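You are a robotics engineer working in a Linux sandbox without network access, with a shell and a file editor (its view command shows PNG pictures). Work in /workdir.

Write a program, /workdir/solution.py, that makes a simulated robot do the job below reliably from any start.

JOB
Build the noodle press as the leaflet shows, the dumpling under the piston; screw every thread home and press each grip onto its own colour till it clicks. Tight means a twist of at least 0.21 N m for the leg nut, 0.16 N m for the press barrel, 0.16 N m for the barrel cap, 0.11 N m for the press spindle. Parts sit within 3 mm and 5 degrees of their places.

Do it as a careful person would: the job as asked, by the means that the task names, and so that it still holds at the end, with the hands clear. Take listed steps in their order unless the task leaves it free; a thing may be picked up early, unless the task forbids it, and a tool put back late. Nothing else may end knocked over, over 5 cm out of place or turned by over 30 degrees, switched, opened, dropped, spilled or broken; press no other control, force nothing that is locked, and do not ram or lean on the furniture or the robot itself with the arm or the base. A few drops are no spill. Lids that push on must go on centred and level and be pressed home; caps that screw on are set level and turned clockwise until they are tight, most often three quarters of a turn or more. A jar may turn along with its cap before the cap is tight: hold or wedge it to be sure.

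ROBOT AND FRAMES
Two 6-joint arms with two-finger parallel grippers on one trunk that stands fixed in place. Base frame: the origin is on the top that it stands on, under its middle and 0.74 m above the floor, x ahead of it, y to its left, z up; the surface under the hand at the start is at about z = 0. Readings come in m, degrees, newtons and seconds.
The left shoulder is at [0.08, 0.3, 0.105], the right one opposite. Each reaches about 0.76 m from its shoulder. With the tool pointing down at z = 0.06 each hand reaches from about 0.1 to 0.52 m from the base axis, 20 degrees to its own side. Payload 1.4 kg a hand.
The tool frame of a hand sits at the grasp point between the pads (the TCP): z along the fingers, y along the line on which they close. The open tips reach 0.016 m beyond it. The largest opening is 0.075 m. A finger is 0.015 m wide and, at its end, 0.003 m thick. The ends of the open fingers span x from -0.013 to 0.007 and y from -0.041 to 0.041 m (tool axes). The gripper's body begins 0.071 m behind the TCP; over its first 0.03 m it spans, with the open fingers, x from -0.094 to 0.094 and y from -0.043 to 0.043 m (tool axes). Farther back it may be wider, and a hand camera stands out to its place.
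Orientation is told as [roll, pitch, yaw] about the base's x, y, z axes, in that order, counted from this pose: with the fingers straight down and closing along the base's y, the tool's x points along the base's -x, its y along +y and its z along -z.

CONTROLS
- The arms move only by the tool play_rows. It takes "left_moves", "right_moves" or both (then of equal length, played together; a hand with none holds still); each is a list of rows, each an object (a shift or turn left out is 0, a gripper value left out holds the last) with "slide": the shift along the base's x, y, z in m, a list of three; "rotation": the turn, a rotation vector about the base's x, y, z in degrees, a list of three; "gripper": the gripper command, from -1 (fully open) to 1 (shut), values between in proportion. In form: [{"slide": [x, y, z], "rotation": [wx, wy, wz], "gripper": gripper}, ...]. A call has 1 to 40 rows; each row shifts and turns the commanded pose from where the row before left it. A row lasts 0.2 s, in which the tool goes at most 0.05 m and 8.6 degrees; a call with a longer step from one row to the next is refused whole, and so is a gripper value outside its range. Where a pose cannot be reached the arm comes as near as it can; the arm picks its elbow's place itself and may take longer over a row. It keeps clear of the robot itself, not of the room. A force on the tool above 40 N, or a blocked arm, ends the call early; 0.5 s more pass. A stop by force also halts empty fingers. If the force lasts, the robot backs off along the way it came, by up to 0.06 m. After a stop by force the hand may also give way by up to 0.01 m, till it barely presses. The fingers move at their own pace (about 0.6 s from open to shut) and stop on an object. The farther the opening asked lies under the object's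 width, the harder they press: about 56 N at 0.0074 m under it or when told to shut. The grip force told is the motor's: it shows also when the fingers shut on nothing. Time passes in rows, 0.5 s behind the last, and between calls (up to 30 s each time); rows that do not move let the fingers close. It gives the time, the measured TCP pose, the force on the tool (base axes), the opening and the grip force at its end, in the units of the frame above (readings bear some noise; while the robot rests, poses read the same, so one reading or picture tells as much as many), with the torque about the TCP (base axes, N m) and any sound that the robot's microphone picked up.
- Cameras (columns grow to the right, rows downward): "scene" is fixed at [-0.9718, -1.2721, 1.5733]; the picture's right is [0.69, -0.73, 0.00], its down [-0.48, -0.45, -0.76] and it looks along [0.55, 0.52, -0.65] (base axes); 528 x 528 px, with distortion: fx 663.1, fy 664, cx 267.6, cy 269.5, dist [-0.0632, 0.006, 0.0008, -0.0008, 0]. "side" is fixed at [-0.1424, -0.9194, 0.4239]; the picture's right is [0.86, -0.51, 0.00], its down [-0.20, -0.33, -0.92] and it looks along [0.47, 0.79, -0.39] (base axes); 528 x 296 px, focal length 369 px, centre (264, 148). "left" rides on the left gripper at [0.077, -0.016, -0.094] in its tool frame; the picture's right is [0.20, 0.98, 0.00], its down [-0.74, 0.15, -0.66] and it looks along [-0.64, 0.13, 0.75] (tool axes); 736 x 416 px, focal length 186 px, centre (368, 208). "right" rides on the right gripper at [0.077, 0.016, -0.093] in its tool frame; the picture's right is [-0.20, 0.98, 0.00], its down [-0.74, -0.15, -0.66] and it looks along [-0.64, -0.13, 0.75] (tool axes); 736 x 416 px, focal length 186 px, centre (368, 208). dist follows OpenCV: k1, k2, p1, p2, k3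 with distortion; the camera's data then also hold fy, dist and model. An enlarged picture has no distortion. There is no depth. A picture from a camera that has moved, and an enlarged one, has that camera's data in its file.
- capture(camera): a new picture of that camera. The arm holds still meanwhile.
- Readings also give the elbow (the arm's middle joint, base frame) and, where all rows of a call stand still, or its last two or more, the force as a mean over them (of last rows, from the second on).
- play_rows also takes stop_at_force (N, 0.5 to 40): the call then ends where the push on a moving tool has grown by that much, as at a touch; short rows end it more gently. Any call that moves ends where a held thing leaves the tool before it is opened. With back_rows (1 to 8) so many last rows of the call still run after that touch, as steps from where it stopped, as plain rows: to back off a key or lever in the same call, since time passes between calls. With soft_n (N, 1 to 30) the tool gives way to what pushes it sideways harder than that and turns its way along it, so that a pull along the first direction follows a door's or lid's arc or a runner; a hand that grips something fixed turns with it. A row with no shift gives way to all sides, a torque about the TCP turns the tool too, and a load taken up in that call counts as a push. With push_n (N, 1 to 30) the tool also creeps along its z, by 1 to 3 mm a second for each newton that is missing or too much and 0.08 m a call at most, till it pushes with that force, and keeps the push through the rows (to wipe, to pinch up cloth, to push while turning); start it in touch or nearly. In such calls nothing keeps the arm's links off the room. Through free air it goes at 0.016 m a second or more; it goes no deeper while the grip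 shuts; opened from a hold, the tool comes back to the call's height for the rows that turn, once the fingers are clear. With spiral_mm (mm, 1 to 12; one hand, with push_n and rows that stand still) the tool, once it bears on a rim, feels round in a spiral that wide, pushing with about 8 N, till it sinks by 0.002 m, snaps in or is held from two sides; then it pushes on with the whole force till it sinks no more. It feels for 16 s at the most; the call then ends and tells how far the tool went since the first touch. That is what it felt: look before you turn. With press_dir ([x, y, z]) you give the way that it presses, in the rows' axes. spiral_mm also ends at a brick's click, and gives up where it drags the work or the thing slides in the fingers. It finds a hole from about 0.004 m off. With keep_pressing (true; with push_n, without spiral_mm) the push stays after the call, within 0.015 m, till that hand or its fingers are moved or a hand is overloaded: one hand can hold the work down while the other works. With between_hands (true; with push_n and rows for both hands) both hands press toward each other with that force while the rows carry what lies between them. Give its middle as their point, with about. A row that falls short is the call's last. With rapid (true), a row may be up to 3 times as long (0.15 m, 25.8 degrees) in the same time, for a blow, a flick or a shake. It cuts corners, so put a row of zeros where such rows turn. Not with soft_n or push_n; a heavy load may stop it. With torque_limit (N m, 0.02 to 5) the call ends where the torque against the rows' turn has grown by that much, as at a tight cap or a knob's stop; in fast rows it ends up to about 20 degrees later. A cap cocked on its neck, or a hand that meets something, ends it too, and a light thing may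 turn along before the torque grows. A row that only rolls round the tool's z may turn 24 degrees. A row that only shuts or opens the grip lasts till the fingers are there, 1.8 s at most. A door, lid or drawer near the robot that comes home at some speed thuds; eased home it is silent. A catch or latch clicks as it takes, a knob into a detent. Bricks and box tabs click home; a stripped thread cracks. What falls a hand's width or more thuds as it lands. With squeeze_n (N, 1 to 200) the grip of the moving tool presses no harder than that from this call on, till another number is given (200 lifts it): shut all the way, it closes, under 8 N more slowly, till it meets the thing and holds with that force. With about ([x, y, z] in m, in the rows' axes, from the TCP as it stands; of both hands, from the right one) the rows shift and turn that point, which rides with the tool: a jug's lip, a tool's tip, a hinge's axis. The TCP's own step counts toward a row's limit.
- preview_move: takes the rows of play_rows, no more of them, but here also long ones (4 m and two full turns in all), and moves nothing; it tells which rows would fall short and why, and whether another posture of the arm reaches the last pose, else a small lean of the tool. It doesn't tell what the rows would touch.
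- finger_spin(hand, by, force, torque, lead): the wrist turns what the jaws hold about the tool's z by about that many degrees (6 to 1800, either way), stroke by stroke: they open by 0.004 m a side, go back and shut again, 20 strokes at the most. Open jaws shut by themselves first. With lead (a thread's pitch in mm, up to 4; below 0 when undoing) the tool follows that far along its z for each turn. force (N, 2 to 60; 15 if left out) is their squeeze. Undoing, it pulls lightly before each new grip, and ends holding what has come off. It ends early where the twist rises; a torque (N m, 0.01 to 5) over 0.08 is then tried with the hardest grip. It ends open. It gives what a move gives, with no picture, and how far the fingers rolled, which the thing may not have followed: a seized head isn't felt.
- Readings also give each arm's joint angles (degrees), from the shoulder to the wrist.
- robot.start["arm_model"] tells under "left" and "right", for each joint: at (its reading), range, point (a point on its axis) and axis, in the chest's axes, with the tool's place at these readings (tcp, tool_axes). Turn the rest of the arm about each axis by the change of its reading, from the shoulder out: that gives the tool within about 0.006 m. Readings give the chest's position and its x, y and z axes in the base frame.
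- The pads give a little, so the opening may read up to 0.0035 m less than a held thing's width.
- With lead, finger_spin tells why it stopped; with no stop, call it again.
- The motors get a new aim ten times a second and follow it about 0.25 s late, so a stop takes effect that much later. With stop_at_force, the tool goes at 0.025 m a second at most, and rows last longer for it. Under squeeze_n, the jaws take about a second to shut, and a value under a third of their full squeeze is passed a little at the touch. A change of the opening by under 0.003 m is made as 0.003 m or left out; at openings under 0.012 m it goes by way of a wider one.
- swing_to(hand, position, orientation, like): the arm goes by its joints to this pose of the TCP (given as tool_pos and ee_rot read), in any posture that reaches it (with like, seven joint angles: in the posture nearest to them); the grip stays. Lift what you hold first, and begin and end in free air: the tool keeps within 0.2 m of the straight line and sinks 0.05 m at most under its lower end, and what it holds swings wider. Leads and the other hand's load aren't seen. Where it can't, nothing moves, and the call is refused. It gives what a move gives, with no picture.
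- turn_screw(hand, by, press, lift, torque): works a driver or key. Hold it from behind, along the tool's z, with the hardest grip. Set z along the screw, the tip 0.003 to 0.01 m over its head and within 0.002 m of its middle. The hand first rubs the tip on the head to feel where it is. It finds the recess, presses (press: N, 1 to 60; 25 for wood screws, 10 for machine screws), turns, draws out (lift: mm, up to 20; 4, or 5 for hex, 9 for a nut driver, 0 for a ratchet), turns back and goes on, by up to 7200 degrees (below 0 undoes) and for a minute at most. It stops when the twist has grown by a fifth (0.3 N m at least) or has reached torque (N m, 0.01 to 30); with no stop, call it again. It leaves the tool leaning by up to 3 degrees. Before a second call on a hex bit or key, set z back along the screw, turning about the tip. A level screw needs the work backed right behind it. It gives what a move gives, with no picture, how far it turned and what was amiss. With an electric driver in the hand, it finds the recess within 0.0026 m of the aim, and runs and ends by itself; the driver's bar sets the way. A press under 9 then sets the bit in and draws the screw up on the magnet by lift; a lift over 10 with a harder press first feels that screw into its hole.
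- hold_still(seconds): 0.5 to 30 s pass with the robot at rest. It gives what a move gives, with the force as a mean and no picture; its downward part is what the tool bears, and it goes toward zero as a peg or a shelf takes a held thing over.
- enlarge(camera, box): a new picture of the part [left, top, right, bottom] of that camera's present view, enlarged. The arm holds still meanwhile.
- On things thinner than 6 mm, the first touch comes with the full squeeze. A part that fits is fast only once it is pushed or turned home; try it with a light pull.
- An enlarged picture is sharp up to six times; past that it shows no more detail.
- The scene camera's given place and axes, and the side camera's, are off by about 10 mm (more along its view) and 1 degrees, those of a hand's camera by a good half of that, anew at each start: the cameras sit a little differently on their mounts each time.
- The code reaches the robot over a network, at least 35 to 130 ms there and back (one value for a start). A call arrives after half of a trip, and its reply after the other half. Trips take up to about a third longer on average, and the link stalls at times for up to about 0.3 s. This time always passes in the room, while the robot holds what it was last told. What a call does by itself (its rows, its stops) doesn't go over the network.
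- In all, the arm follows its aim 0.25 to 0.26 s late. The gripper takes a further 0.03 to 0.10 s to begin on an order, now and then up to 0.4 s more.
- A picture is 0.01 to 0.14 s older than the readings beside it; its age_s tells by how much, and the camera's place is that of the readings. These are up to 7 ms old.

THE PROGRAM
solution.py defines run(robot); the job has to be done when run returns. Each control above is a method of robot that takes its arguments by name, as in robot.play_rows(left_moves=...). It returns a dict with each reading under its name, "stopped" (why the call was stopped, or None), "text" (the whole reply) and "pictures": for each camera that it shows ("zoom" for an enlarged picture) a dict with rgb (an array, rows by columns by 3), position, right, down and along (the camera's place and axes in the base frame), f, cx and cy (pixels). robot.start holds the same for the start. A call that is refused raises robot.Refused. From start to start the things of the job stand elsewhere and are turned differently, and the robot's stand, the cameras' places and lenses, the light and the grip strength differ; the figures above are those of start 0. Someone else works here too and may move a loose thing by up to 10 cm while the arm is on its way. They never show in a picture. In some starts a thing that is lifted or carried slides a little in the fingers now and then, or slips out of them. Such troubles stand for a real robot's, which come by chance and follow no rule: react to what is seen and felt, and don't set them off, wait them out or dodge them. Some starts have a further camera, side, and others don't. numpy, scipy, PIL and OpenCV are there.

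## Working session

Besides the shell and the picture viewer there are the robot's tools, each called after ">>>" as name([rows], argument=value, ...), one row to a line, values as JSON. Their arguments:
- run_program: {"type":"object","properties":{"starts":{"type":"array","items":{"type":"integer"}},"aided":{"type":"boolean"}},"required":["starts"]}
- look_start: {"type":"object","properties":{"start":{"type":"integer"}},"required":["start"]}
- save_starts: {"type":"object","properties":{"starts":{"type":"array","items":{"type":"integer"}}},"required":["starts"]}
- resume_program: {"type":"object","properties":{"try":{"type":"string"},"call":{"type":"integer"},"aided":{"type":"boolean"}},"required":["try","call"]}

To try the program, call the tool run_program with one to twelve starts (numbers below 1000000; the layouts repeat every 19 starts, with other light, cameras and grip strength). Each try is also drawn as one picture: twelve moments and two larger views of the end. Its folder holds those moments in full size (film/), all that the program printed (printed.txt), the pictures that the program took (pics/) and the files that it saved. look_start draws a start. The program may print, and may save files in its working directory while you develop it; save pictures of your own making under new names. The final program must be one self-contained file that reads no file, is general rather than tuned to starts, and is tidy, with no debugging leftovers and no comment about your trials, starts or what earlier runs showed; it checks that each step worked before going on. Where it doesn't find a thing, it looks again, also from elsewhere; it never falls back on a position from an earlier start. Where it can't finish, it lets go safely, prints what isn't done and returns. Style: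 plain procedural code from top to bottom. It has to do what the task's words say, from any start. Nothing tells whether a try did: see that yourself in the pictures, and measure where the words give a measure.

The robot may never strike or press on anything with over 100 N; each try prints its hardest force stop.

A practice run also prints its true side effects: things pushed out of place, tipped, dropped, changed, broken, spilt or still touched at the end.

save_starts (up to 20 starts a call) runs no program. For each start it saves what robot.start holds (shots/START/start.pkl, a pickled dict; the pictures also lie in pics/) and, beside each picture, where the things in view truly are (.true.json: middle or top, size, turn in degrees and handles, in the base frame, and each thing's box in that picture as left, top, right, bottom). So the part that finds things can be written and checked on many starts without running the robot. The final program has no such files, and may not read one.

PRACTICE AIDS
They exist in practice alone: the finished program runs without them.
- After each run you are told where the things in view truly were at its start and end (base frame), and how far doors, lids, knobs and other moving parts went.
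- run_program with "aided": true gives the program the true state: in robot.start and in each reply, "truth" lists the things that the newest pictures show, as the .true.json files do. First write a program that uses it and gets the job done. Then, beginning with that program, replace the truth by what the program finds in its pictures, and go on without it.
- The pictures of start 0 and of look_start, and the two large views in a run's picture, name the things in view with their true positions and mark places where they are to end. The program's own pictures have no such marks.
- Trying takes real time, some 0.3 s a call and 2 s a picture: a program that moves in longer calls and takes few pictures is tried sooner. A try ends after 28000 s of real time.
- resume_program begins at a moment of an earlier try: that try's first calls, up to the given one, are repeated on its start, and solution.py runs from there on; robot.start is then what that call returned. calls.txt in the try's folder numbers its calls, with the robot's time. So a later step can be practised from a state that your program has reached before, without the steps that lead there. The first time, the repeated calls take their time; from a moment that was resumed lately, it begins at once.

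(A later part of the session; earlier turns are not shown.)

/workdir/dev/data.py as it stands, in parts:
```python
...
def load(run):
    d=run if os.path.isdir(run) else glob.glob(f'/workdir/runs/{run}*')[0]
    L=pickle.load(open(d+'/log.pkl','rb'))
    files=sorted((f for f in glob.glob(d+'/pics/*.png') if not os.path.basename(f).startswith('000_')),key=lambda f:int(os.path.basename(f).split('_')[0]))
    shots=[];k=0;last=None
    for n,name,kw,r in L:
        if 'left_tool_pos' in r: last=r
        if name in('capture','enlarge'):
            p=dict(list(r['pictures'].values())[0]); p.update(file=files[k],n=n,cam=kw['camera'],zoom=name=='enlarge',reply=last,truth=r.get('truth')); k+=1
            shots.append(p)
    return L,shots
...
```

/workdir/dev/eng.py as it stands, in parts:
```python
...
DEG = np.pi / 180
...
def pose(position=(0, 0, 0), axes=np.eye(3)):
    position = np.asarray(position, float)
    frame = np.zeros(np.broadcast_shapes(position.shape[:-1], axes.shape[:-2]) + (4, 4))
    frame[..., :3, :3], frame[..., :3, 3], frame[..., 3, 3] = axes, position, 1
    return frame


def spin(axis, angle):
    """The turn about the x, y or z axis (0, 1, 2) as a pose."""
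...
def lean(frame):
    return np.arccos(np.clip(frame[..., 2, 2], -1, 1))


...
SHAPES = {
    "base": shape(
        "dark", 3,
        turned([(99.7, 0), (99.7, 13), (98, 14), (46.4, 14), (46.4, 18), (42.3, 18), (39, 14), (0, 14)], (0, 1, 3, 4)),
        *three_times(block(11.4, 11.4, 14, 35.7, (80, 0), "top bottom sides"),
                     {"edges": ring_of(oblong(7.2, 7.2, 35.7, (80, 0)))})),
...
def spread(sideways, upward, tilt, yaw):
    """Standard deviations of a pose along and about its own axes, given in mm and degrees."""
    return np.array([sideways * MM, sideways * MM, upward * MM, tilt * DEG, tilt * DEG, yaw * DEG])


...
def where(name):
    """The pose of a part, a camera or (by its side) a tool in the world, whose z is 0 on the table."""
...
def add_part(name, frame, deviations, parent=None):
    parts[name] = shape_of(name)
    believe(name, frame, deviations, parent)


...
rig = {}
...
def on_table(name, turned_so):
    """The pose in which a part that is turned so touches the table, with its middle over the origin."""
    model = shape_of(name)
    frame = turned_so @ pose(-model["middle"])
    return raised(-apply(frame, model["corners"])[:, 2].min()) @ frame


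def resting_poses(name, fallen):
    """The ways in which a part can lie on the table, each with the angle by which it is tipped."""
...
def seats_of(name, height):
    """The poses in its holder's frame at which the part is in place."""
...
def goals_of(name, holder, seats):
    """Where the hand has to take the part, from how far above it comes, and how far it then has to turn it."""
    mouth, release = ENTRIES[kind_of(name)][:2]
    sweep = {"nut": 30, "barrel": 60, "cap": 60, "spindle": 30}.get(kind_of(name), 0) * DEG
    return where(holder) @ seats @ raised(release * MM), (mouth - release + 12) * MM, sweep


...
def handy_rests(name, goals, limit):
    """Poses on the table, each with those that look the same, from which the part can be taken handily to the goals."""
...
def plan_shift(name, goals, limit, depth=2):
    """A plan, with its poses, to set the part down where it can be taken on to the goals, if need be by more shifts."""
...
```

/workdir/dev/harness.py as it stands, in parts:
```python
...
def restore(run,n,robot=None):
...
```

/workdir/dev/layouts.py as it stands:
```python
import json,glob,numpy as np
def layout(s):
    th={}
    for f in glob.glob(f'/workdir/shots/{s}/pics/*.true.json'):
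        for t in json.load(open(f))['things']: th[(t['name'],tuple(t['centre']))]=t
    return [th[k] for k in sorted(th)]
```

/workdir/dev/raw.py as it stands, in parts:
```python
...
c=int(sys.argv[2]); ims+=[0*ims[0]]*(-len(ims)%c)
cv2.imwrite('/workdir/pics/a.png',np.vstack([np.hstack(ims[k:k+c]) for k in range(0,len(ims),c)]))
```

>>> run_program(starts=[200,201,202,203,204,205,206,207,208,209])

```text
start 200: the program ran to its end; ended at 1825 s after 1021 calls; force stops 0; side effects: none; picture: runs/107_start200/film.png
truly, at the start (base frame, m): press base middle [0.337, 0.294, 0.018], turned -94.0 degrees; noodle dish middle [0.32, 0.724, 0.014], turned -78.0 degrees; press leg middle [0.444, 0.122, 0.054], turned -92.0 degrees; press leg middle [0.442, 0.072, 0.054], turned -92.0 degrees; press leg middle [0.44, 0.022, 0.054], turned -92.0 degrees; press top plate middle [0.264, 0.514, 0.009], turned -75.0 degrees; noodle die middle [0.235, 0.09, 0.008], turned 77.0 degrees; rice dumpling middle [0.425, 0.45, 0.018], turned 50.0 degrees; press piston middle [0.308, -0.237, 0.015], turned -94.0 degrees; leg nut middle [0.471, -0.103, 0.007], turned -20.0 degrees; leg nut middle [0.336, -0.137, 0.007], turned 100.0 degrees; leg nut middle [0.221, -0.131, 0.007], turned 137.0 degrees; press barrel middle [0.452, 0.749, 0.039], turned 156.0 degrees; barrel cap middle [0.299, -0.06, 0.014], turned 97.0 degrees; press spindle middle [0.438, -0.038, 0.046], turned -2.0 degrees; red spindle grip middle [0.552, -0.008, 0.011], turned 152.0 degrees
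truly, at the end (base frame, m): press base middle [0.338, 0.294, 0.018], turned -94.0 degrees; noodle dish middle [0.339, 0.294, 0.028], turned -131.0 degrees; press leg middle [0.417, 0.288, 0.062], turned -95.0 degrees; press leg middle [0.302, 0.365, 0.062], turned -66.0 degrees; press leg middle [0.294, 0.227, 0.062], turned -125.0 degrees; press top plate middle [0.357, 0.293, 0.092], turned -93.0 degrees; noodle die middle [0.337, 0.294, 0.101], turned 118.0 degrees; rice dumpling middle [0.335, 0.293, 0.115], turned 24.0 degrees; leg nut middle [0.302, 0.365, 0.101], turned 6.0 degrees; leg nut middle [0.294, 0.227, 0.101], turned 138.0 degrees; leg nut middle [0.417, 0.288, 0.101], turned -164.0 degrees; press barrel middle [0.337, 0.294, 0.133], turned 128.0 degrees; barrel cap middle [0.337, 0.294, 0.176], turned 175.0 degrees; press spindle middle [0.337, 0.294, 0.208], turned 8.0 degrees; red spindle grip middle [0.295, 0.289, 0.243], turned 147.0 degrees; green spindle grip middle [0.379, 0.3, 0.243], turned 169.0 degrees
The press is built.

start 201: the program ran to its end; ended at 1982 s after 1122 calls; force stops 0; side effects: none; picture: runs/107_start201/film.png
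truly, at the start (base frame, m): press base middle [0.365, -0.27, 0.018], turned 178.0 degrees; noodle dish middle [0.146, 0.163, 0.014], turned -179.0 degrees; press leg middle [0.474, -0.433, 0.054], turned -110.0 degrees; press leg middle [0.457, -0.48, 0.054], turned -110.0 degrees; press leg middle [0.44, -0.528, 0.054], turned -110.0 degrees; press top plate middle [0.316, -0.014, 0.009], turned -88.0 degrees; noodle die middle [0.146, -0.131, 0.008], turned -150.0 degrees; rice dumpling middle [0.499, -0.094, 0.018], turned 168.0 degrees; press piston middle [0.207, -0.332, 0.015], turned 112.0 degrees; leg nut middle [0.201, -0.203, 0.007], turned 9.0 degrees; leg nut middle [0.272, -0.568, 0.007], turned -146.0 degrees; leg nut middle [0.238, -0.51, 0.007], turned -97.0 degrees; press barrel middle [0.407, 0.195, 0.039], turned 148.0 degrees; barrel cap middle [0.316, -0.484, 0.014], turned -44.0 degrees; press spindle middle [0.42, -0.584, 0.046], turned -20.0 degrees; red spindle grip middle [0.127, -0.588, 0.011], turned -117.0 degrees
truly, at the end (base frame, m): press base middle [0.365, -0.27, 0.018], turned 178.0 degrees; noodle dish middle [0.366, -0.27, 0.028], turned 58.0 degrees; press leg middle [0.363, -0.35, 0.062], turned -93.0 degrees; press leg middle [0.435, -0.232, 0.062], turned -64.0 degrees; press leg middle [0.297, -0.227, 0.062], turned -34.0 degrees; press top plate middle [0.364, -0.289, 0.092], turned 178.0 degrees; noodle die middle [0.364, -0.269, 0.101], turned 118.0 degrees; rice dumpling middle [0.363, -0.268, 0.115], turned 138.0 degrees; press piston middle [0.365, -0.269, 0.148], turned -180.0 degrees; leg nut middle [0.297, -0.227, 0.101], turned -62.0 degrees; leg nut middle [0.363, -0.35, 0.101], turned -108.0 degrees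; leg nut middle [0.435, -0.232, 0.101], turned -55.0 degrees; press barrel middle [0.365, -0.269, 0.133], turned 136.0 degrees; barrel cap middle [0.365, -0.269, 0.176], turned -142.0 degrees; press spindle middle [0.365, -0.269, 0.208], turned 6.0 degrees; red spindle grip middle [0.323, -0.273, 0.243], turned -178.0 degrees
cap: it is not where it was put
The press is built.

start 202: the program ran to its end; ended at 2088 s after 1200 calls; force stops 0; side effects: none; picture: runs/107_start202/film.png
truly, at the start (base frame, m): press base middle [0.31, -0.144, 0.018], turned -88.0 degrees; noodle dish middle [0.297, 0.311, 0.014], turned -51.0 degrees; press leg middle [0.468, -0.318, 0.054], turned -88.0 degrees; press leg middle [0.469, -0.368, 0.054], turned -88.0 degrees; press leg middle [0.47, -0.418, 0.054], turned -88.0 degrees; press top plate middle [0.325, 0.081, 0.009], turned -104.0 degrees; noodle die middle [0.354, -0.348, 0.008], turned -176.0 degrees; rice dumpling middle [0.496, -0.004, 0.018], turned -130.0 degrees; press piston middle [0.332, -0.505, 0.015], turned -124.0 degrees; leg nut middle [0.277, -0.351, 0.007], turned 19.0 degrees; leg nut middle [0.486, -0.236, 0.007], turned 120.0 degrees; leg nut middle [0.164, -0.368, 0.007], turned 41.0 degrees; press barrel middle [0.586, 0.145, 0.039], turned 134.0 degrees; barrel cap middle [0.245, -0.535, 0.014], turned -3.0 degrees; press spindle middle [0.472, -0.478, 0.046], turned 2.0 degrees; red spindle grip middle [0.151, -0.173, 0.011], turned -26.0 degrees
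truly, at the end (base frame, m): press base middle [0.31, -0.144, 0.018], turned -88.0 degrees; noodle dish middle [0.309, -0.145, 0.028], turned -78.0 degrees; press leg middle [0.267, -0.076, 0.062], turned -60.0 degrees; press leg middle [0.389, -0.141, 0.062], turned -90.0 degrees; press leg middle [0.272, -0.214, 0.062], turned -28.0 degrees; press top plate middle [0.329, -0.143, 0.092], turned -88.0 degrees; noodle die middle [0.309, -0.144, 0.101], turned -129.0 degrees; rice dumpling middle [0.31, -0.143, 0.115], turned -139.0 degrees; press piston middle [0.31, -0.144, 0.148], turned -57.0 degrees; leg nut middle [0.389, -0.141, 0.101], turned -20.0 degrees; leg nut middle [0.272, -0.214, 0.101], turned 135.0 degrees; leg nut middle [0.267, -0.076, 0.101], turned 178.0 degrees; press barrel middle [0.309, -0.144, 0.133], turned -151.0 degrees; barrel cap middle [0.309, -0.144, 0.176], turned 98.0 degrees; press spindle middle [0.309, -0.144, 0.208], turned 51.0 degrees; red spindle grip middle [0.283, -0.177, 0.243], turned -143.0 degrees
dumpling: it has landed askew
The press is built.

start 203: the program ran to its end; ended at 3041 s after 1884 calls; force stops 0; side effects: none; picture: runs/107_start203/film.png
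truly, at the start (base frame, m): press base middle [0.41, 0.203, 0.018], turned 2.0 degrees; noodle dish middle [0.098, 0.457, 0.014], turned -113.0 degrees; press leg middle [0.492, 0.044, 0.054], turned -108.0 degrees; press leg middle [0.476, -0.003, 0.054], turned -108.0 degrees; press leg middle [0.46, -0.051, 0.054], turned -108.0 degrees; press top plate middle [0.345, 0.42, 0.009], turned -90.0 degrees; noodle die middle [0.197, 0.111, 0.008], turned -75.0 degrees; rice dumpling middle [0.315, 0.58, 0.018], turned -165.0 degrees; press piston middle [0.281, -0.081, 0.015], turned -49.0 degrees; leg nut middle [0.461, -0.217, 0.007], turned -82.0 degrees; leg nut middle [0.193, 0.251, 0.007], turned -65.0 degrees; leg nut middle [0.368, 0.0, 0.007], turned -144.0 degrees; press barrel middle [0.5, 0.609, 0.039], turned 149.0 degrees; barrel cap middle [0.193, -0.284, 0.014], turned -89.0 degrees; press spindle middle [0.441, -0.107, 0.046], turned -18.0 degrees; red spindle grip middle [0.275, 0.123, 0.011], turned -4.0 degrees
truly, at the end (base frame, m): press base middle [0.41, 0.203, 0.018], turned 2.0 degrees; noodle dish middle [0.411, 0.203, 0.028], turned -156.0 degrees; press leg middle [0.407, 0.282, 0.062], turned -90.0 degrees; press leg middle [0.341, 0.161, 0.062], turned -152.0 degrees; press leg middle [0.48, 0.164, 0.062], turned -118.0 degrees; press top plate middle [0.427, 0.194, 0.093], turned -119.0 degrees; rice dumpling middle [0.315, 0.58, 0.018], turned -165.0 degrees; press piston middle [0.281, -0.081, 0.015], turned -49.0 degrees; leg nut middle [0.085, 0.544, 0.007], turned -130.0 degrees; leg nut middle [0.407, 0.282, 0.101], turned 8.0 degrees; leg nut middle [0.341, 0.161, 0.101], turned -147.0 degrees; press barrel middle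 [0.5, 0.609, 0.039], turned 149.0 degrees; barrel cap middle [0.193, -0.284, 0.014], turned -89.0 degrees; press spindle middle [0.441, -0.108, 0.046], turned -18.0 degrees; red spindle grip middle [0.275, 0.123, 0.011], turned -4.0 degrees; green coaster middle [0.47, 0.47, 0.002], turned -90.0 degrees
leg 1: it slipped out of the hand
nut 3: it is not where it was put
nut 3: it is no longer where it was
nut 3: it is no longer where it was
nut 3: no grasp was found
nut 3: no grasp was found
nut 3: no grasp was found
nut 3: it slipped out of the hand
nut 3: it slipped out of the hand
nut 3: no grasp was found
nut 3: it slipped out of the hand
nut 3: no grasp was found
nut 3: it slipped out of the hand
Not done: nut 3, die, barrel, dumpling, piston, cap, spindle, red grip, green grip

start 204: the program ran to its end; ended at 2410 s after 1435 calls; force stops 0; side effects: none; picture: runs/107_start204/film.png
truly, at the start (base frame, m): press base middle [0.327, 0.242, 0.018], turned -84.0 degrees; noodle dish middle [0.161, 0.674, 0.014], turned 13.0 degrees; press leg middle [0.446, 0.086, 0.054], turned -90.0 degrees; press leg middle [0.446, 0.036, 0.054], turned -90.0 degrees; press leg middle [0.446, -0.014, 0.054], turned -90.0 degrees; press top plate middle [0.141, 0.483, 0.009], turned 27.0 degrees; noodle die middle [0.395, 0.405, 0.008], turned 60.0 degrees; rice dumpling middle [0.589, 0.523, 0.018], turned 105.0 degrees; press piston middle [0.225, -0.108, 0.015], turned 59.0 degrees; leg nut middle [0.452, -0.153, 0.007], turned 137.0 degrees; leg nut middle [0.317, 0.021, 0.007], turned -70.0 degrees; leg nut middle [0.115, 0.189, 0.007], turned 19.0 degrees; press barrel middle [0.475, 0.727, 0.039], turned 42.0 degrees; barrel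 cap middle [0.327, -0.073, 0.014], turned 85.0 degrees; press spindle middle [0.445, -0.074, 0.046], turned 0.0 degrees; red spindle grip middle [0.246, -0.19, 0.011], turned 147.0 degrees
truly, at the end (base frame, m): press base middle [0.327, 0.242, 0.018], turned -84.0 degrees; noodle dish middle [0.326, 0.243, 0.028], turned -105.0 degrees; press leg middle [0.294, 0.169, 0.062], turned -115.0 degrees; press leg middle [0.406, 0.251, 0.062], turned -86.0 degrees; press leg middle [0.279, 0.306, 0.062], turned -55.0 degrees; press top plate middle [0.346, 0.245, 0.092], turned -84.0 degrees; noodle die middle [0.326, 0.243, 0.101], turned 36.0 degrees; rice dumpling middle [0.328, 0.243, 0.115], turned -19.0 degrees; press piston middle [0.327, 0.242, 0.148], turned 119.0 degrees; leg nut middle [0.279, 0.306, 0.101], turned 170.0 degrees; leg nut middle [0.406, 0.251, 0.101], turned -32.0 degrees; leg nut middle [0.294, 0.169, 0.101], turned -6.0 degrees; press barrel middle [0.326, 0.243, 0.133], turned 167.0 degrees; barrel cap middle [0.326, 0.243, 0.176], turned 140.0 degrees; press spindle middle [0.326, 0.243, 0.208], turned 6.0 degrees; red spindle grip middle [0.284, 0.238, 0.243], turned 166.0 degrees
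dumpling: it has landed askew
dumpling: it slipped out of the hand
dumpling: its place can't be reached with this grasp
cap: it slipped out of the hand
The press is built.

start 205: the program ran to its end; ended at 2587 s after 1515 calls; force stops 0; side effects: none; picture: runs/107_start205/film.png
truly, at the start (base frame, m): press base middle [0.335, 0.25, 0.018], turned -90.0 degrees; noodle dish middle [0.171, 0.58, 0.014], turned -158.0 degrees; press leg middle [0.487, 0.092, 0.054], turned -89.0 degrees; press leg middle [0.488, 0.042, 0.054], turned -89.0 degrees; press leg middle [0.489, -0.008, 0.054], turned -89.0 degrees; press top plate middle [0.345, 0.47, 0.009], turned -90.0 degrees; noodle die middle [0.341, -0.018, 0.008], turned 161.0 degrees; rice dumpling middle [0.226, 0.403, 0.018], turned -22.0 degrees; press piston middle [0.174, 0.179, 0.015], turned -65.0 degrees; leg nut middle [0.287, 0.053, 0.007], turned 158.0 degrees; leg nut middle [0.47, 0.231, 0.007], turned -160.0 degrees; leg nut middle [0.105, 0.168, 0.007], turned 107.0 degrees; press barrel middle [0.424, 0.656, 0.039], turned 137.0 degrees; barrel cap middle [0.069, -0.126, 0.014], turned -13.0 degrees; press spindle middle [0.491, -0.068, 0.046], turned 1.0 degrees; red spindle grip middle [0.331, -0.198, 0.011], turned -123.0 degrees
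truly, at the end (base frame, m): press base middle [0.335, 0.25, 0.018], turned -90.0 degrees; noodle dish middle [0.336, 0.25, 0.028], turned 86.0 degrees; press leg middle [0.295, 0.181, 0.062], turned -121.0 degrees; press leg middle [0.415, 0.25, 0.062], turned -92.0 degrees; press leg middle [0.295, 0.319, 0.062], turned -63.0 degrees; press top plate middle [0.355, 0.25, 0.092], turned -91.0 degrees; noodle die middle [0.334, 0.249, 0.101], turned -167.0 degrees; rice dumpling middle [0.334, 0.248, 0.115], turned 49.0 degrees; press piston middle [0.334, 0.25, 0.148], turned 26.0 degrees; leg nut middle [0.415, 0.25, 0.101], turned -179.0 degrees; leg nut middle [0.295, 0.319, 0.101], turned -114.0 degrees; leg nut middle [0.295, 0.181, 0.101], turned 91.0 degrees; press barrel middle [0.335, 0.25, 0.133], turned -25.0 degrees; barrel cap middle [0.335, 0.25, 0.176], turned 136.0 degrees; press spindle middle [0.335, 0.25, 0.208], turned 10.0 degrees; red spindle grip middle [0.293, 0.243, 0.243], turned 173.0 degrees
nut 3: it slipped out of the hand
nut 3: something is in the hand's way
dumpling: it has landed askew
dumpling: it is no longer where it was
dumpling: its place can't be reached with this grasp
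The press is built.

start 206: the program ran to its end; ended at 2980 s after 1670 calls; force stops 0; side effects: none; picture: runs/107_start206/film.png
truly, at the start (base frame, m): press base middle [0.338, -0.25, 0.018], turned -87.0 degrees; noodle dish middle [0.279, 0.199, 0.014], turned 140.0 degrees; press leg middle [0.459, -0.447, 0.054], turned -86.0 degrees; press leg middle [0.463, -0.497, 0.054], turned -86.0 degrees; press leg middle [0.467, -0.547, 0.054], turned -86.0 degrees; press top plate middle [0.328, -0.036, 0.009], turned -80.0 degrees; noodle die middle [0.261, -0.461, 0.008], turned 72.0 degrees; rice dumpling middle [0.119, -0.173, 0.018], turned 42.0 degrees; press piston middle [0.126, -0.402, 0.015], turned -60.0 degrees; leg nut middle [0.506, -0.267, 0.007], turned -43.0 degrees; leg nut middle [0.167, -0.303, 0.007], turned -76.0 degrees; leg nut middle [0.35, -0.584, 0.007], turned -104.0 degrees; press barrel middle [0.648, 0.05, 0.039], turned 48.0 degrees; barrel cap middle [0.429, -0.684, 0.014], turned 5.0 degrees; press spindle middle [0.471, -0.607, 0.046], turned 4.0 degrees; red spindle grip middle [0.202, -0.699, 0.011], turned -52.0 degrees
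truly, at the end (base frame, m): press base middle [0.338, -0.25, 0.018], turned -87.0 degrees; noodle dish middle [0.339, -0.251, 0.028], turned 27.0 degrees; press leg middle [0.295, -0.183, 0.062], turned -60.0 degrees; press leg middle [0.418, -0.246, 0.062], turned -89.0 degrees; press leg middle [0.302, -0.321, 0.062], turned -119.0 degrees; press top plate middle [0.358, -0.249, 0.092], turned -87.0 degrees; noodle die middle [0.337, -0.25, 0.101], turned 117.0 degrees; rice dumpling middle [0.337, -0.248, 0.115], turned 46.0 degrees; press piston middle [0.338, -0.25, 0.148], turned 74.0 degrees; leg nut middle [0.302, -0.321, 0.101], turned -81.0 degrees; leg nut middle [0.418, -0.246, 0.101], turned 100.0 degrees; leg nut middle [0.295, -0.183, 0.101], turned -57.0 degrees; press barrel middle [0.338, -0.25, 0.133], turned 12.0 degrees; barrel cap middle [0.338, -0.25, 0.176], turned 97.0 degrees; press spindle middle [0.338, -0.25, 0.208], turned 8.0 degrees; red spindle grip middle [0.296, -0.256, 0.243], turned -171.0 degrees
looking round: the rack with the legs and the spindle was not found
dumpling: it has landed askew
barrel: it is no longer where it was
dumpling: it has landed askew
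dumpling: it has landed askew
The press is built.

start 207: the program ran to its end; ended at 2295 s after 1329 calls; force stops 0; side effects: none; picture: runs/107_start207/film.png
truly, at the start (base frame, m): press base middle [0.35, -0.228, 0.018], turned -88.0 degrees; noodle dish middle [0.269, 0.228, 0.014], turned 83.0 degrees; press leg middle [0.445, -0.425, 0.054], turned -90.0 degrees; press leg middle [0.445, -0.475, 0.054], turned -90.0 degrees; press leg middle [0.445, -0.525, 0.054], turned -90.0 degrees; press top plate middle [0.317, 0.017, 0.009], turned -4.0 degrees; noodle die middle [0.191, -0.39, 0.008], turned -3.0 degrees; rice dumpling middle [0.423, 0.222, 0.018], turned 117.0 degrees; press piston middle [0.197, -0.724, 0.015], turned 158.0 degrees; leg nut middle [0.382, -0.407, 0.007], turned -114.0 degrees; leg nut middle [0.583, -0.562, 0.007], turned -94.0 degrees; leg nut middle [0.085, -0.527, 0.007], turned 16.0 degrees; press barrel middle [0.54, 0.128, 0.039], turned 21.0 degrees; barrel cap middle [0.275, -0.559, 0.014], turned 166.0 degrees; press spindle middle [0.445, -0.585, 0.046], turned 0.0 degrees; red spindle grip middle [0.312, -0.697, 0.011], turned 109.0 degrees
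truly, at the end (base frame, m): press base middle [0.35, -0.228, 0.018], turned -88.0 degrees; noodle dish middle [0.351, -0.228, 0.028], turned 11.0 degrees; press leg middle [0.308, -0.16, 0.062], turned -61.0 degrees; press leg middle [0.43, -0.225, 0.062], turned -91.0 degrees; press leg middle [0.313, -0.298, 0.062], turned -119.0 degrees; press top plate middle [0.37, -0.226, 0.092], turned -88.0 degrees; noodle die middle [0.349, -0.228, 0.101], turned 91.0 degrees; rice dumpling middle [0.351, -0.227, 0.115], turned 56.0 degrees; press piston middle [0.35, -0.227, 0.148], turned -112.0 degrees; leg nut middle [0.308, -0.16, 0.101], turned -83.0 degrees; leg nut middle [0.43, -0.225, 0.101], turned -43.0 degrees; leg nut middle [0.313, -0.298, 0.101], turned 76.0 degrees; press barrel middle [0.35, -0.227, 0.133], turned 164.0 degrees; barrel cap middle [0.35, -0.227, 0.176], turned -94.0 degrees; press spindle middle [0.35, -0.227, 0.208], turned 24.0 degrees; red spindle grip middle [0.312, -0.244, 0.243], turned -174.0 degrees
dumpling: it has landed askew
The press is built.

start 208: the program ran to its end; ended at 2431 s after 1385 calls; force stops 0; side effects: none; picture: runs/107_start208/film.png
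truly, at the start (base frame, m): press base middle [0.214, -0.101, 0.018], turned 78.0 degrees; noodle dish middle [0.336, 0.39, 0.014], turned -66.0 degrees; press leg middle [0.455, -0.185, 0.054], turned -105.0 degrees; press leg middle [0.442, -0.233, 0.054], turned -105.0 degrees; press leg middle [0.429, -0.281, 0.054], turned -105.0 degrees; press top plate middle [0.295, 0.12, 0.009], turned -90.0 degrees; noodle die middle [0.205, -0.521, 0.008], turned 76.0 degrees; rice dumpling middle [0.13, 0.089, 0.018], turned 65.0 degrees; press piston middle [0.43, -0.473, 0.015], turned -93.0 degrees; leg nut middle [0.258, -0.274, 0.007], turned 68.0 degrees; leg nut middle [0.267, -0.385, 0.007], turned 166.0 degrees; leg nut middle [0.337, -0.402, 0.007], turned -169.0 degrees; press barrel middle [0.523, 0.24, 0.039], turned -21.0 degrees; barrel cap middle [0.114, -0.496, 0.014], turned -118.0 degrees; press spindle middle [0.413, -0.339, 0.046], turned -15.0 degrees; red spindle grip middle [0.264, -0.435, 0.011], turned -73.0 degrees
truly, at the end (base frame, m): press base middle [0.214, -0.101, 0.018], turned 78.0 degrees; noodle dish middle [0.214, -0.102, 0.028], turned -117.0 degrees; press leg middle [0.268, -0.041, 0.062], turned -44.0 degrees; press leg middle [0.136, -0.084, 0.062], turned -14.0 degrees; press leg middle [0.239, -0.177, 0.062], turned -74.0 degrees; press top plate middle [0.22, -0.12, 0.092], turned -162.0 degrees; noodle die middle [0.214, -0.101, 0.101], turned -175.0 degrees; rice dumpling middle [0.213, -0.102, 0.115], turned 99.0 degrees; press piston middle [0.214, -0.1, 0.148], turned -18.0 degrees; leg nut middle [0.268, -0.041, 0.101], turned 102.0 degrees; leg nut middle [0.136, -0.084, 0.101], turned -94.0 degrees; leg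 nut middle [0.239, -0.177, 0.101], turned -124.0 degrees; press barrel middle [0.214, -0.1, 0.133], turned -98.0 degrees; barrel cap middle [0.214, -0.1, 0.176], turned -2.0 degrees; press spindle middle [0.214, -0.1, 0.208], turned 56.0 degrees; red spindle grip middle [0.19, -0.135, 0.243], turned -111.0 degrees
dumpling: it has landed askew
dumpling: it has landed askew
red grip: it lies the other way round
red grip: it lies the other way round
The press is built.

start 209: the program ran to its end; ended at 6227 s after 3937 calls; force stops 0; side effects: none; picture: runs/107_start209/film.png
truly, at the start (base frame, m): press base middle [0.271, -0.11, 0.018], turned -90.0 degrees; noodle dish middle [0.197, 0.315, 0.014], turned 89.0 degrees; press leg middle [0.377, -0.289, 0.054], turned -90.0 degrees; press leg middle [0.377, -0.339, 0.054], turned -90.0 degrees; press leg middle [0.377, -0.389, 0.054], turned -90.0 degrees; press top plate middle [0.161, 0.113, 0.009], turned -107.0 degrees; noodle die middle [0.176, -0.401, 0.008], turned -166.0 degrees; rice dumpling middle [0.484, 0.149, 0.02], turned 95.0 degrees; press piston middle [0.246, -0.279, 0.015], turned -157.0 degrees; leg nut middle [0.416, -0.161, 0.007], turned 70.0 degrees; leg nut middle [0.004, -0.213, 0.007], turned 132.0 degrees; leg nut middle [0.032, -0.11, 0.007], turned -141.0 degrees; press barrel middle [0.343, 0.299, 0.039], turned 100.0 degrees; barrel cap middle [0.2, -0.536, 0.014], turned -172.0 degrees; press spindle middle [0.377, -0.449, 0.046], turned 0.0 degrees; red spindle grip middle [0.272, -0.39, 0.011], turned -85.0 degrees
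truly, at the end (base frame, m): press base middle [0.271, -0.11, 0.018], turned -90.0 degrees; noodle dish middle [0.27, -0.11, 0.028], turned 64.0 degrees; press leg middle [0.231, -0.04, 0.062], turned -62.0 degrees; press leg middle [0.232, -0.179, 0.062], turned -32.0 degrees; press leg middle [0.351, -0.109, 0.062], turned -92.0 degrees; press top plate middle [0.291, -0.109, 0.092], turned -89.0 degrees; noodle die middle [0.271, -0.11, 0.101], turned -30.0 degrees; rice dumpling middle [0.275, -0.109, 0.115], turned -119.0 degrees; press piston middle [0.246, -0.279, 0.015], turned -157.0 degrees; leg nut middle [0.231, -0.04, 0.101], turned 101.0 degrees; leg nut middle [0.351, -0.109, 0.101], turned 68.0 degrees; leg nut middle [0.232, -0.179, 0.101], turned -143.0 degrees; press barrel middle [0.271, -0.11, 0.139], turned 93.0 degrees; barrel cap middle [0.2, -0.536, 0.014], turned -172.0 degrees; press spindle middle [0.377, -0.449, 0.046], turned 0.0 degrees; red spindle grip middle [0.272, -0.39, 0.011], turned -85.0 degrees
die: it slipped out of the hand
dumpling: it has landed askew
dumpling: it has landed askew
dumpling: it has landed askew
dumpling: it has landed askew
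dumpling: it has landed askew
barrel: it slipped out of the hand
barrel: it was not found
barrel: it was not found
barrel: it was not found
barrel: it was not found
barrel: it was not found
barrel: it was not found
barrel: it was not found
barrel: it was not found
barrel: what was taken for it is something else
barrel: it was not found
barrel: it was not found
barrel: what was taken for it is something else
barrel: it was not found
barrel: it was not found
barrel: it was not found
barrel: it was not found
barrel: it was not found
barrel: it was not found
barrel: it was not found
barrel: what was taken for it is something else
barrel: it was not found
barrel: it was not found
barrel: what was taken for it is something else
Not done: barrel, dumpling, piston, cap, spindle, red grip, green grip
```

```bash
cd /workdir; ls runs/107_start203 | head; ls runs/107_start203/pics | wc -l; ls runs/107_start203/pics | sed -n 1,12p; sed -n 1,5p runs/107_start203/calls.txt | cut -c1-300; grep -n "left the tool\|thud" runs/107_start203/calls.txt | cut -c1-200 | head -30
```

```text
calls.txt
film
film.png
pics
printed.txt
solution.py
1020
000_left.json
000_left.png
000_right.json
000_right.png
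000_scene.json
000_scene.png
000_side.json
000_side.png
006_left.json
006_left.png
008_left.json
008_left.png
1 1.6 s play_rows
2 3.0 s play_rows
3 5.6 s play_rows
4 7.6 s play_rows
5 7.7 s capture
```

View /workdir/runs/107_start203/film.png

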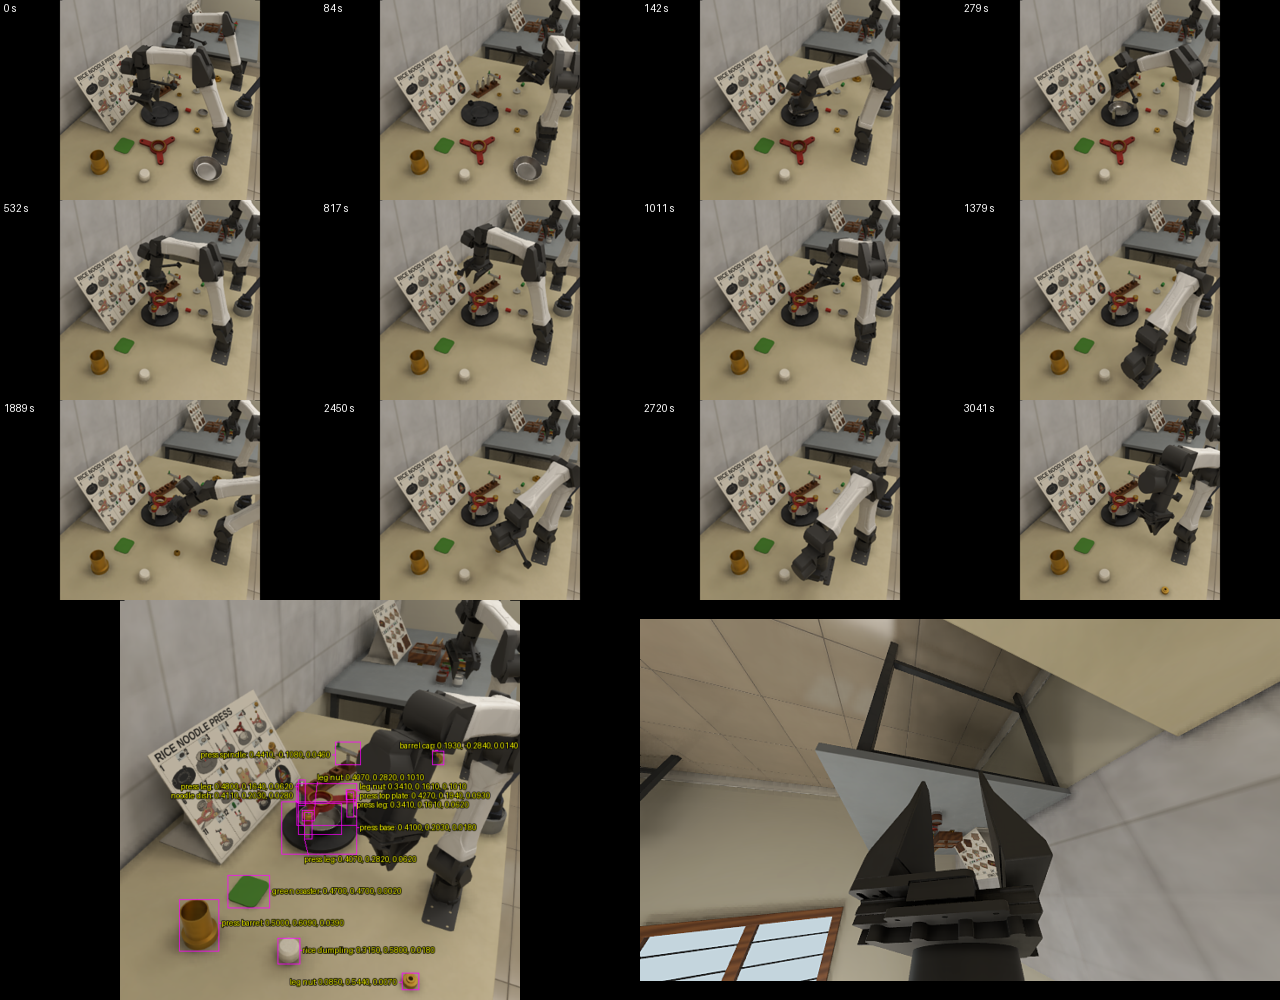

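```bash
cd /workdir && cat > dev/ps.py <<'E'
# sheet of the pictures of a real run: ps.py RUNDIR COLS first last step
import sys,glob,cv2,numpy as np,os
d='/workdir/runs/'+sys.argv[1]; cols=int(sys.argv[2]); a,b,st=map(int,sys.argv[3:6])
fs=sorted(glob.glob(d+'/pics/*.png'),key=lambda f:int(os.path.basename(f).split('_')[0]))
fs=[f for f in fs if a<=int(os.path.basename(f).split('_')[0])<=b][::st]
w=1840//cols; h=w*416//736; T=[]
for f in fs:
    im=cv2.resize(cv2.imread(f),(w,h),interpolation=cv2.INTER_AREA); cv2.putText(im,os.path.basename(f)[:-4],(3,14),0,.5,(0,0,255),1); T.append(im)
T+=[np.zeros_like(T[0])]*(-len(T)%cols)
cv2.imwrite('/workdir/pics/a.png',np.vstack([np.hstack(T[i:i+cols]) for i in range(0,len(T),cols)])); print(len(fs))
E
awk '$2>980 && $2<990' runs/107_start203/calls.txt | head -3; awk '$2>1500 && $2<1510' runs/107_start203/calls.txt | head -3; ls runs/107_start203/pics | sort -n | tail -3; cat runs/107_start203/pics/006_left.json; grep -v "play_rows$\|capture$\|enlarge$\|preview_move$" runs/107_start203/calls.txt | head
```

```text
697 982.2 s enlarge
698 984.6 s play_rows
699 984.7 s enlarge
1042 1502.4 s play_rows
1043 1502.6 s enlarge
1044 1504.4 s preview_move
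1952_zoom.png
1957_zoom.json
1957_zoom.png
{"position": [0.1604, 0.2003, 0.2829], "right": [0.4419, 0.8957, -0.0512], "down": [0.5289, -0.214, 0.8213], "along": [0.7246, -0.3899, -0.5682], "f": 186.0, "cx": 368.0, "cy": 208.0, "age_s": 0.116}
```

```bash
cd /workdir && python dev/ps.py 107_start203 8 730 1050 2
```

```text
30
```

View /workdir/pics/a.png

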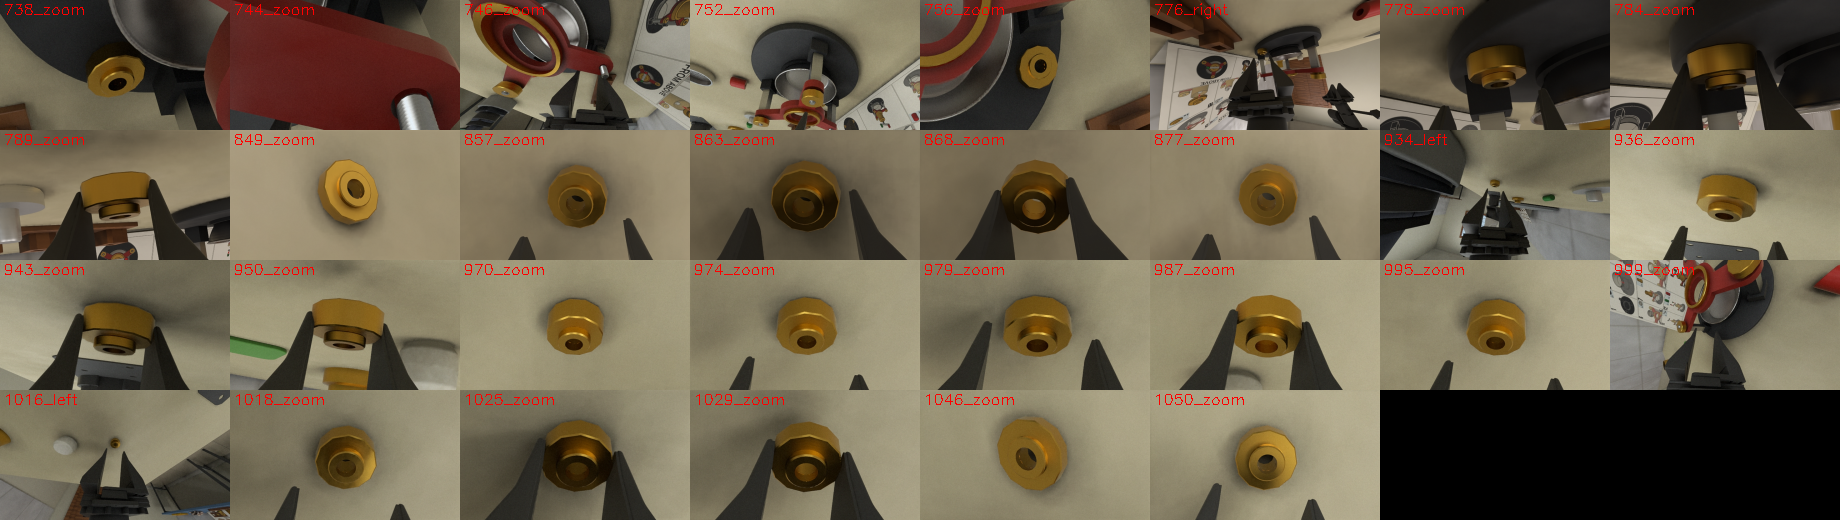

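```bash
cd /workdir && grep "^==" runs/106_start146/trace.txt | sed -n 6,10p; cat dev/plantest.py | head -40; cat > /tmp/flip.py <<'E'
from harness import *
import glob,re
n=int(re.findall(r'== \[(\d+)\] nut 2',open('/workdir/runs/106_start146/trace.txt').read())[0])
restore('106_start146',n); eng.permitted=lambda *a: True
name='nut 3'; seats=seats_of(name,80.4)
print({k:where(k)[:3,3].round(3) for k in ('leg 1','leg 2','leg 3')})
for pos in ([.25,.35,0],[.15,.5,0]):
  for unrest in (0,1.2):
    rig['unrest']=unrest
    add_part(name,pose(pos)@on_table(name,spin(0,np.pi)),spread(1,1,1,1))
    goals=goals_of(name,'leg 3',seats); t=time.time()
    print('rests',[round(lean(f[0])/DEG) for _,f in zip(range(10),handy_rests(name,goals,np.inf))],time.time()-t)
    plan,frames=plan_shift(name,goals,np.inf)
    print(pos,unrest,plan and plan['cost'],plan and lean(frames[0])/DEG,time.time()-t)
E
PYTHONPATH=dev:$PYTHONPATH python /tmp/flip.py
```

```text
== [574] plate  sim 748 real 817 (waiting 672)
== [793] nut 1  sim 1029 real 1221 (waiting 1011)
== [864] nut 2  sim 1174 real 1414 (waiting 1196)
== [971] nut 3  sim 1406 real 1761 (waiting 1533)
== [1001] die  sim 1441 real 1811 (waiting 1578)
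import sys; sys.path.insert(0,'/workdir/dev')
from harness import *
from layouts import layout
import copy
rng=np.random.default_rng(int(os.environ.get('SEED',0)))
def setup(L):
    belief.update({"value": {}, "parent": {}, "slot": {}, "cover": np.zeros((6 * SLOTS, 6 * SLOTS))}); parts.clear()
    rig.update({"floor": 0.0, "unrest": 0.0, "done": [], "mat": np.zeros((0, 3)), "misses": {}, "last seen": {}, "last rest": {}})
    for side in SIDES:
        doubt_arm(side); arms[side].update(gap=.03,slack=np.zeros(6),joints=np.zeros(6)); note_joints(side,posture(side,-60,.22,.24,22,0))
    add_part("pole", pose(-ROOT["left"]), FIXED, "left root")
    for number, side in enumerate(SIDES, 1): add_part(f"mount {number}", raised(-ROOT[side][2]), FIXED, side + " root")
    for n,T in truth_poses(layout(L)).items(): add_part(n,T,FIXED)
    add_part('leaflet',pose([.56,where('base')[1,3],0]),FIXED)
    sp=where('spindle')[:3,3]; far=max((where('leg %d'%k)[:3,3] for k in (1,2,3)),key=lambda p:length(p-sp)); u=(far-sp)*[1,1,0]/length((far-sp)[:2])
    add_part('rack',pose((sp+u*.081)*[1,1,0])@spin(2,np.arctan2(u[1],u[0])-np.pi/2),FIXED)
    for n in ('spindle','leg 1','leg 2','leg 3'): attach(n,'rack')
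    rig['table span']=np.sort([middle_of(name)[1] for name in parts])[[0, -1]]
def body_room(side,tools,gap):
    fr=true_chain(side,joints_for(side,tools)); hb=moved_balls(fr[:,6],hand_balls(gap)); r=9
    for link,balls in((0,ARM_BALLS[0]),(1,ARM_BALLS[1][:3])):
        b=moved_balls(fr[:,link],balls); r=min(r,(length(hb[:,:,None,:3]-b[:,None,:,:3])-hb[:,:,None,3]-b[:,None,:,3]).min())
    return r
eng.permitted=lambda side,tools,gap: room_from_robot(side,joints_for(side,tools),hand_balls(gap)).min()>0
LOG=[]
def take(name,plan):
    plan.setdefault("placing",-1)
    LOG.append('%s c%.1f/%.1f t%.0f'%(plan['side'][0],plan['cost'],plan['placing'],lean(where(name)@plan['grasp']@DOWNWARD)/DEG))
    s=plan['side']; arms[s]['joints']=joints_for(s,where(name)@plan['grasp']); arms[s]['gap']=plan['width']; attach(name,s)
def hover(side,name,goals,rise,sweep=0.):
    w=reachable_goals(side,name,goals,rise,sweep)
    if not len(w): raise Trouble('hover')
    arms[side]['joints']=posture(side,-60,.22,.24,22,0); return w[0]
def set_down(side,name,frames):
    f=frames[hover(side,name,frames,.02)]; believe(name,come_to_rest(name,f),FIXED); LOG.append('down %.0f'%(lean(f)/DEG))
eng.take,eng.hover,eng.set_down=take,hover,set_down; eng.look_at_fit=lambda *a:None; eng.look_from_elsewhere=lambda *a:1
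def drop(name,tip,a,b):
    for _ in range(200):
        p=(a+(b-a)*rng.uniform(0,1.1)+rng.normal(size=3)*.04)*[1,1,0]
        f=pose(p)@spin(2,rng.uniform(0,7))@on_table(name,spin(0,tip*DEG))
{'leg 1': array([0.402, 0.284, 0.014]), 'leg 2': array([0.336, 0.163, 0.013]), 'leg 3': array([0.475, 0.166, 0.014])}
rests [0, 0, 0, 0, 0, 0, 0, 0, 0, 0] 9.714638233184814
[0.25, 0.35, 0] 0 None None 32.31141138076782
rests [0, 0, 0, 0, 0, 0, 0, 0, 0, 0] 6.857173681259155
[0.25, 0.35, 0] 1.2 None None 24.096401691436768
rests [0, 0, 0, 0, 0, 0, 0, 0, 0, 0] 5.159839630126953
[0.15, 0.5, 0] 0 None None 23.407899141311646
rests [0, 0, 0, 0, 0, 0, 0, 0, 0, 0] 6.436708211898804
[0.15, 0.5, 0] 1.2 None None 26.035534381866455
```

```bash
cd /workdir && cat > /tmp/flip.py <<'E'
from harness import *
import glob,re
n=864
restore('106_start146',n); eng.permitted=lambda *a: True
name='nut 3'; seats=seats_of(name,80.4)
_pm=eng.plan_move
def pm(name,goals,*a,**k):
    r=_pm(name,goals,*a,**k); print('%d>%d:%s'%(round(lean(where(name))/DEG),round(lean(goals[0])/DEG),r and '%.1f/%.1f'%(r['cost'],r['placing'])),end=' '); return r
eng.plan_move=pm
rig['unrest']=.4
add_part(name,pose([.25,.35,0])@on_table(name,spin(0,np.pi)),spread(1,1,1,1))
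goals=goals_of(name,'leg 3',seats); t=time.time()
plan,frames=plan_shift(name,goals,np.inf)
print(SHAPES['nut']['repeats'],[ (t) for t,f in resting_poses(name,True)])
E
PYTHONPATH=dev:$PYTHONPATH python /tmp/flip.py
```

```text
0>0:1.6/1.1 180>0:None 90>0:None 180>0:None 0>0:2.0/1.3 180>0:None 90>0:None 180>0:None 0>0:1.7/1.1 180>0:None 90>0:None 180>0:None 0>0:1.7/1.1 180>0:None 90>0:None 180>0:None 0>0:1.7/1.0 180>0:None 90>0:None 180>0:None 0>0:1.5/1.1 180>0:None 90>0:None 180>0:None 0>0:1.6/1.3 180>0:None 90>0:None 180>0:None 0>0:1.9/1.1 180>0:None 90>0:None 180>0:None 0>0:1.7/1.4 180>0:None 90>0:None 180>0:None 0>0:1.5/1.2 180>0:None 0>0:1.0/0.6 180>0:None 90>0:None 180>0:None 0>0:1.0/0.5 180>0:None 90>0:None 180>0:None 0>0:0.8/0.3 180>0:None 90>0:None 180>0:None 0>0:0.8/0.4 180>0:None 90>0:None 180>0:None 0>0:1.0/0.4 180>0:None 90>0:None 180>0:None 0>0:0.7/0.4 180>0:None 90>0:None 180>0:None 0>0:0.6/0.3 180>0:None 90>0:None 180>0:None 0>0:0.7/0.3 180>0:None 90>0:None 180>0:None 0>0:1.1/0.4 180>0:None 90>0:None 180>0:None 0>0:0.8/0.6 180>0:None 0>0:0.9/0.3 180>0:None 90>0:None 180>0:None 0>0:0.5/0.3 180>0:None 90>0:None 180>0:None 0>0:0.7/0.2 180>0:None 90>0:None 180>0:None 0>0:1.0/0.4 180>0:None 90>0:None 180>0:None 0>0:0.5/0.3 180>0:None 90>0:None 180>0:None 0>0:0.6/0.4 180>0:None 90>0:None 180>0:None 0>0:0.6/0.5 180>0:None 90>0:None 180>0:None 0>0:0.7/0.5 180>0:None 90>0:None 180>0:None 0>0:0.8/0.4 180>0:None 90>0:None 180>0:None 0>0:0.8/0.2 180>0:None 0 [0, 90, 90, 90, 90, 90, 90, 90, 90, 90, 90, 90, 90, 90, 90, 90, 90, 90, 90, 90, 90, 90, 90, 90, 90, 180]
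```

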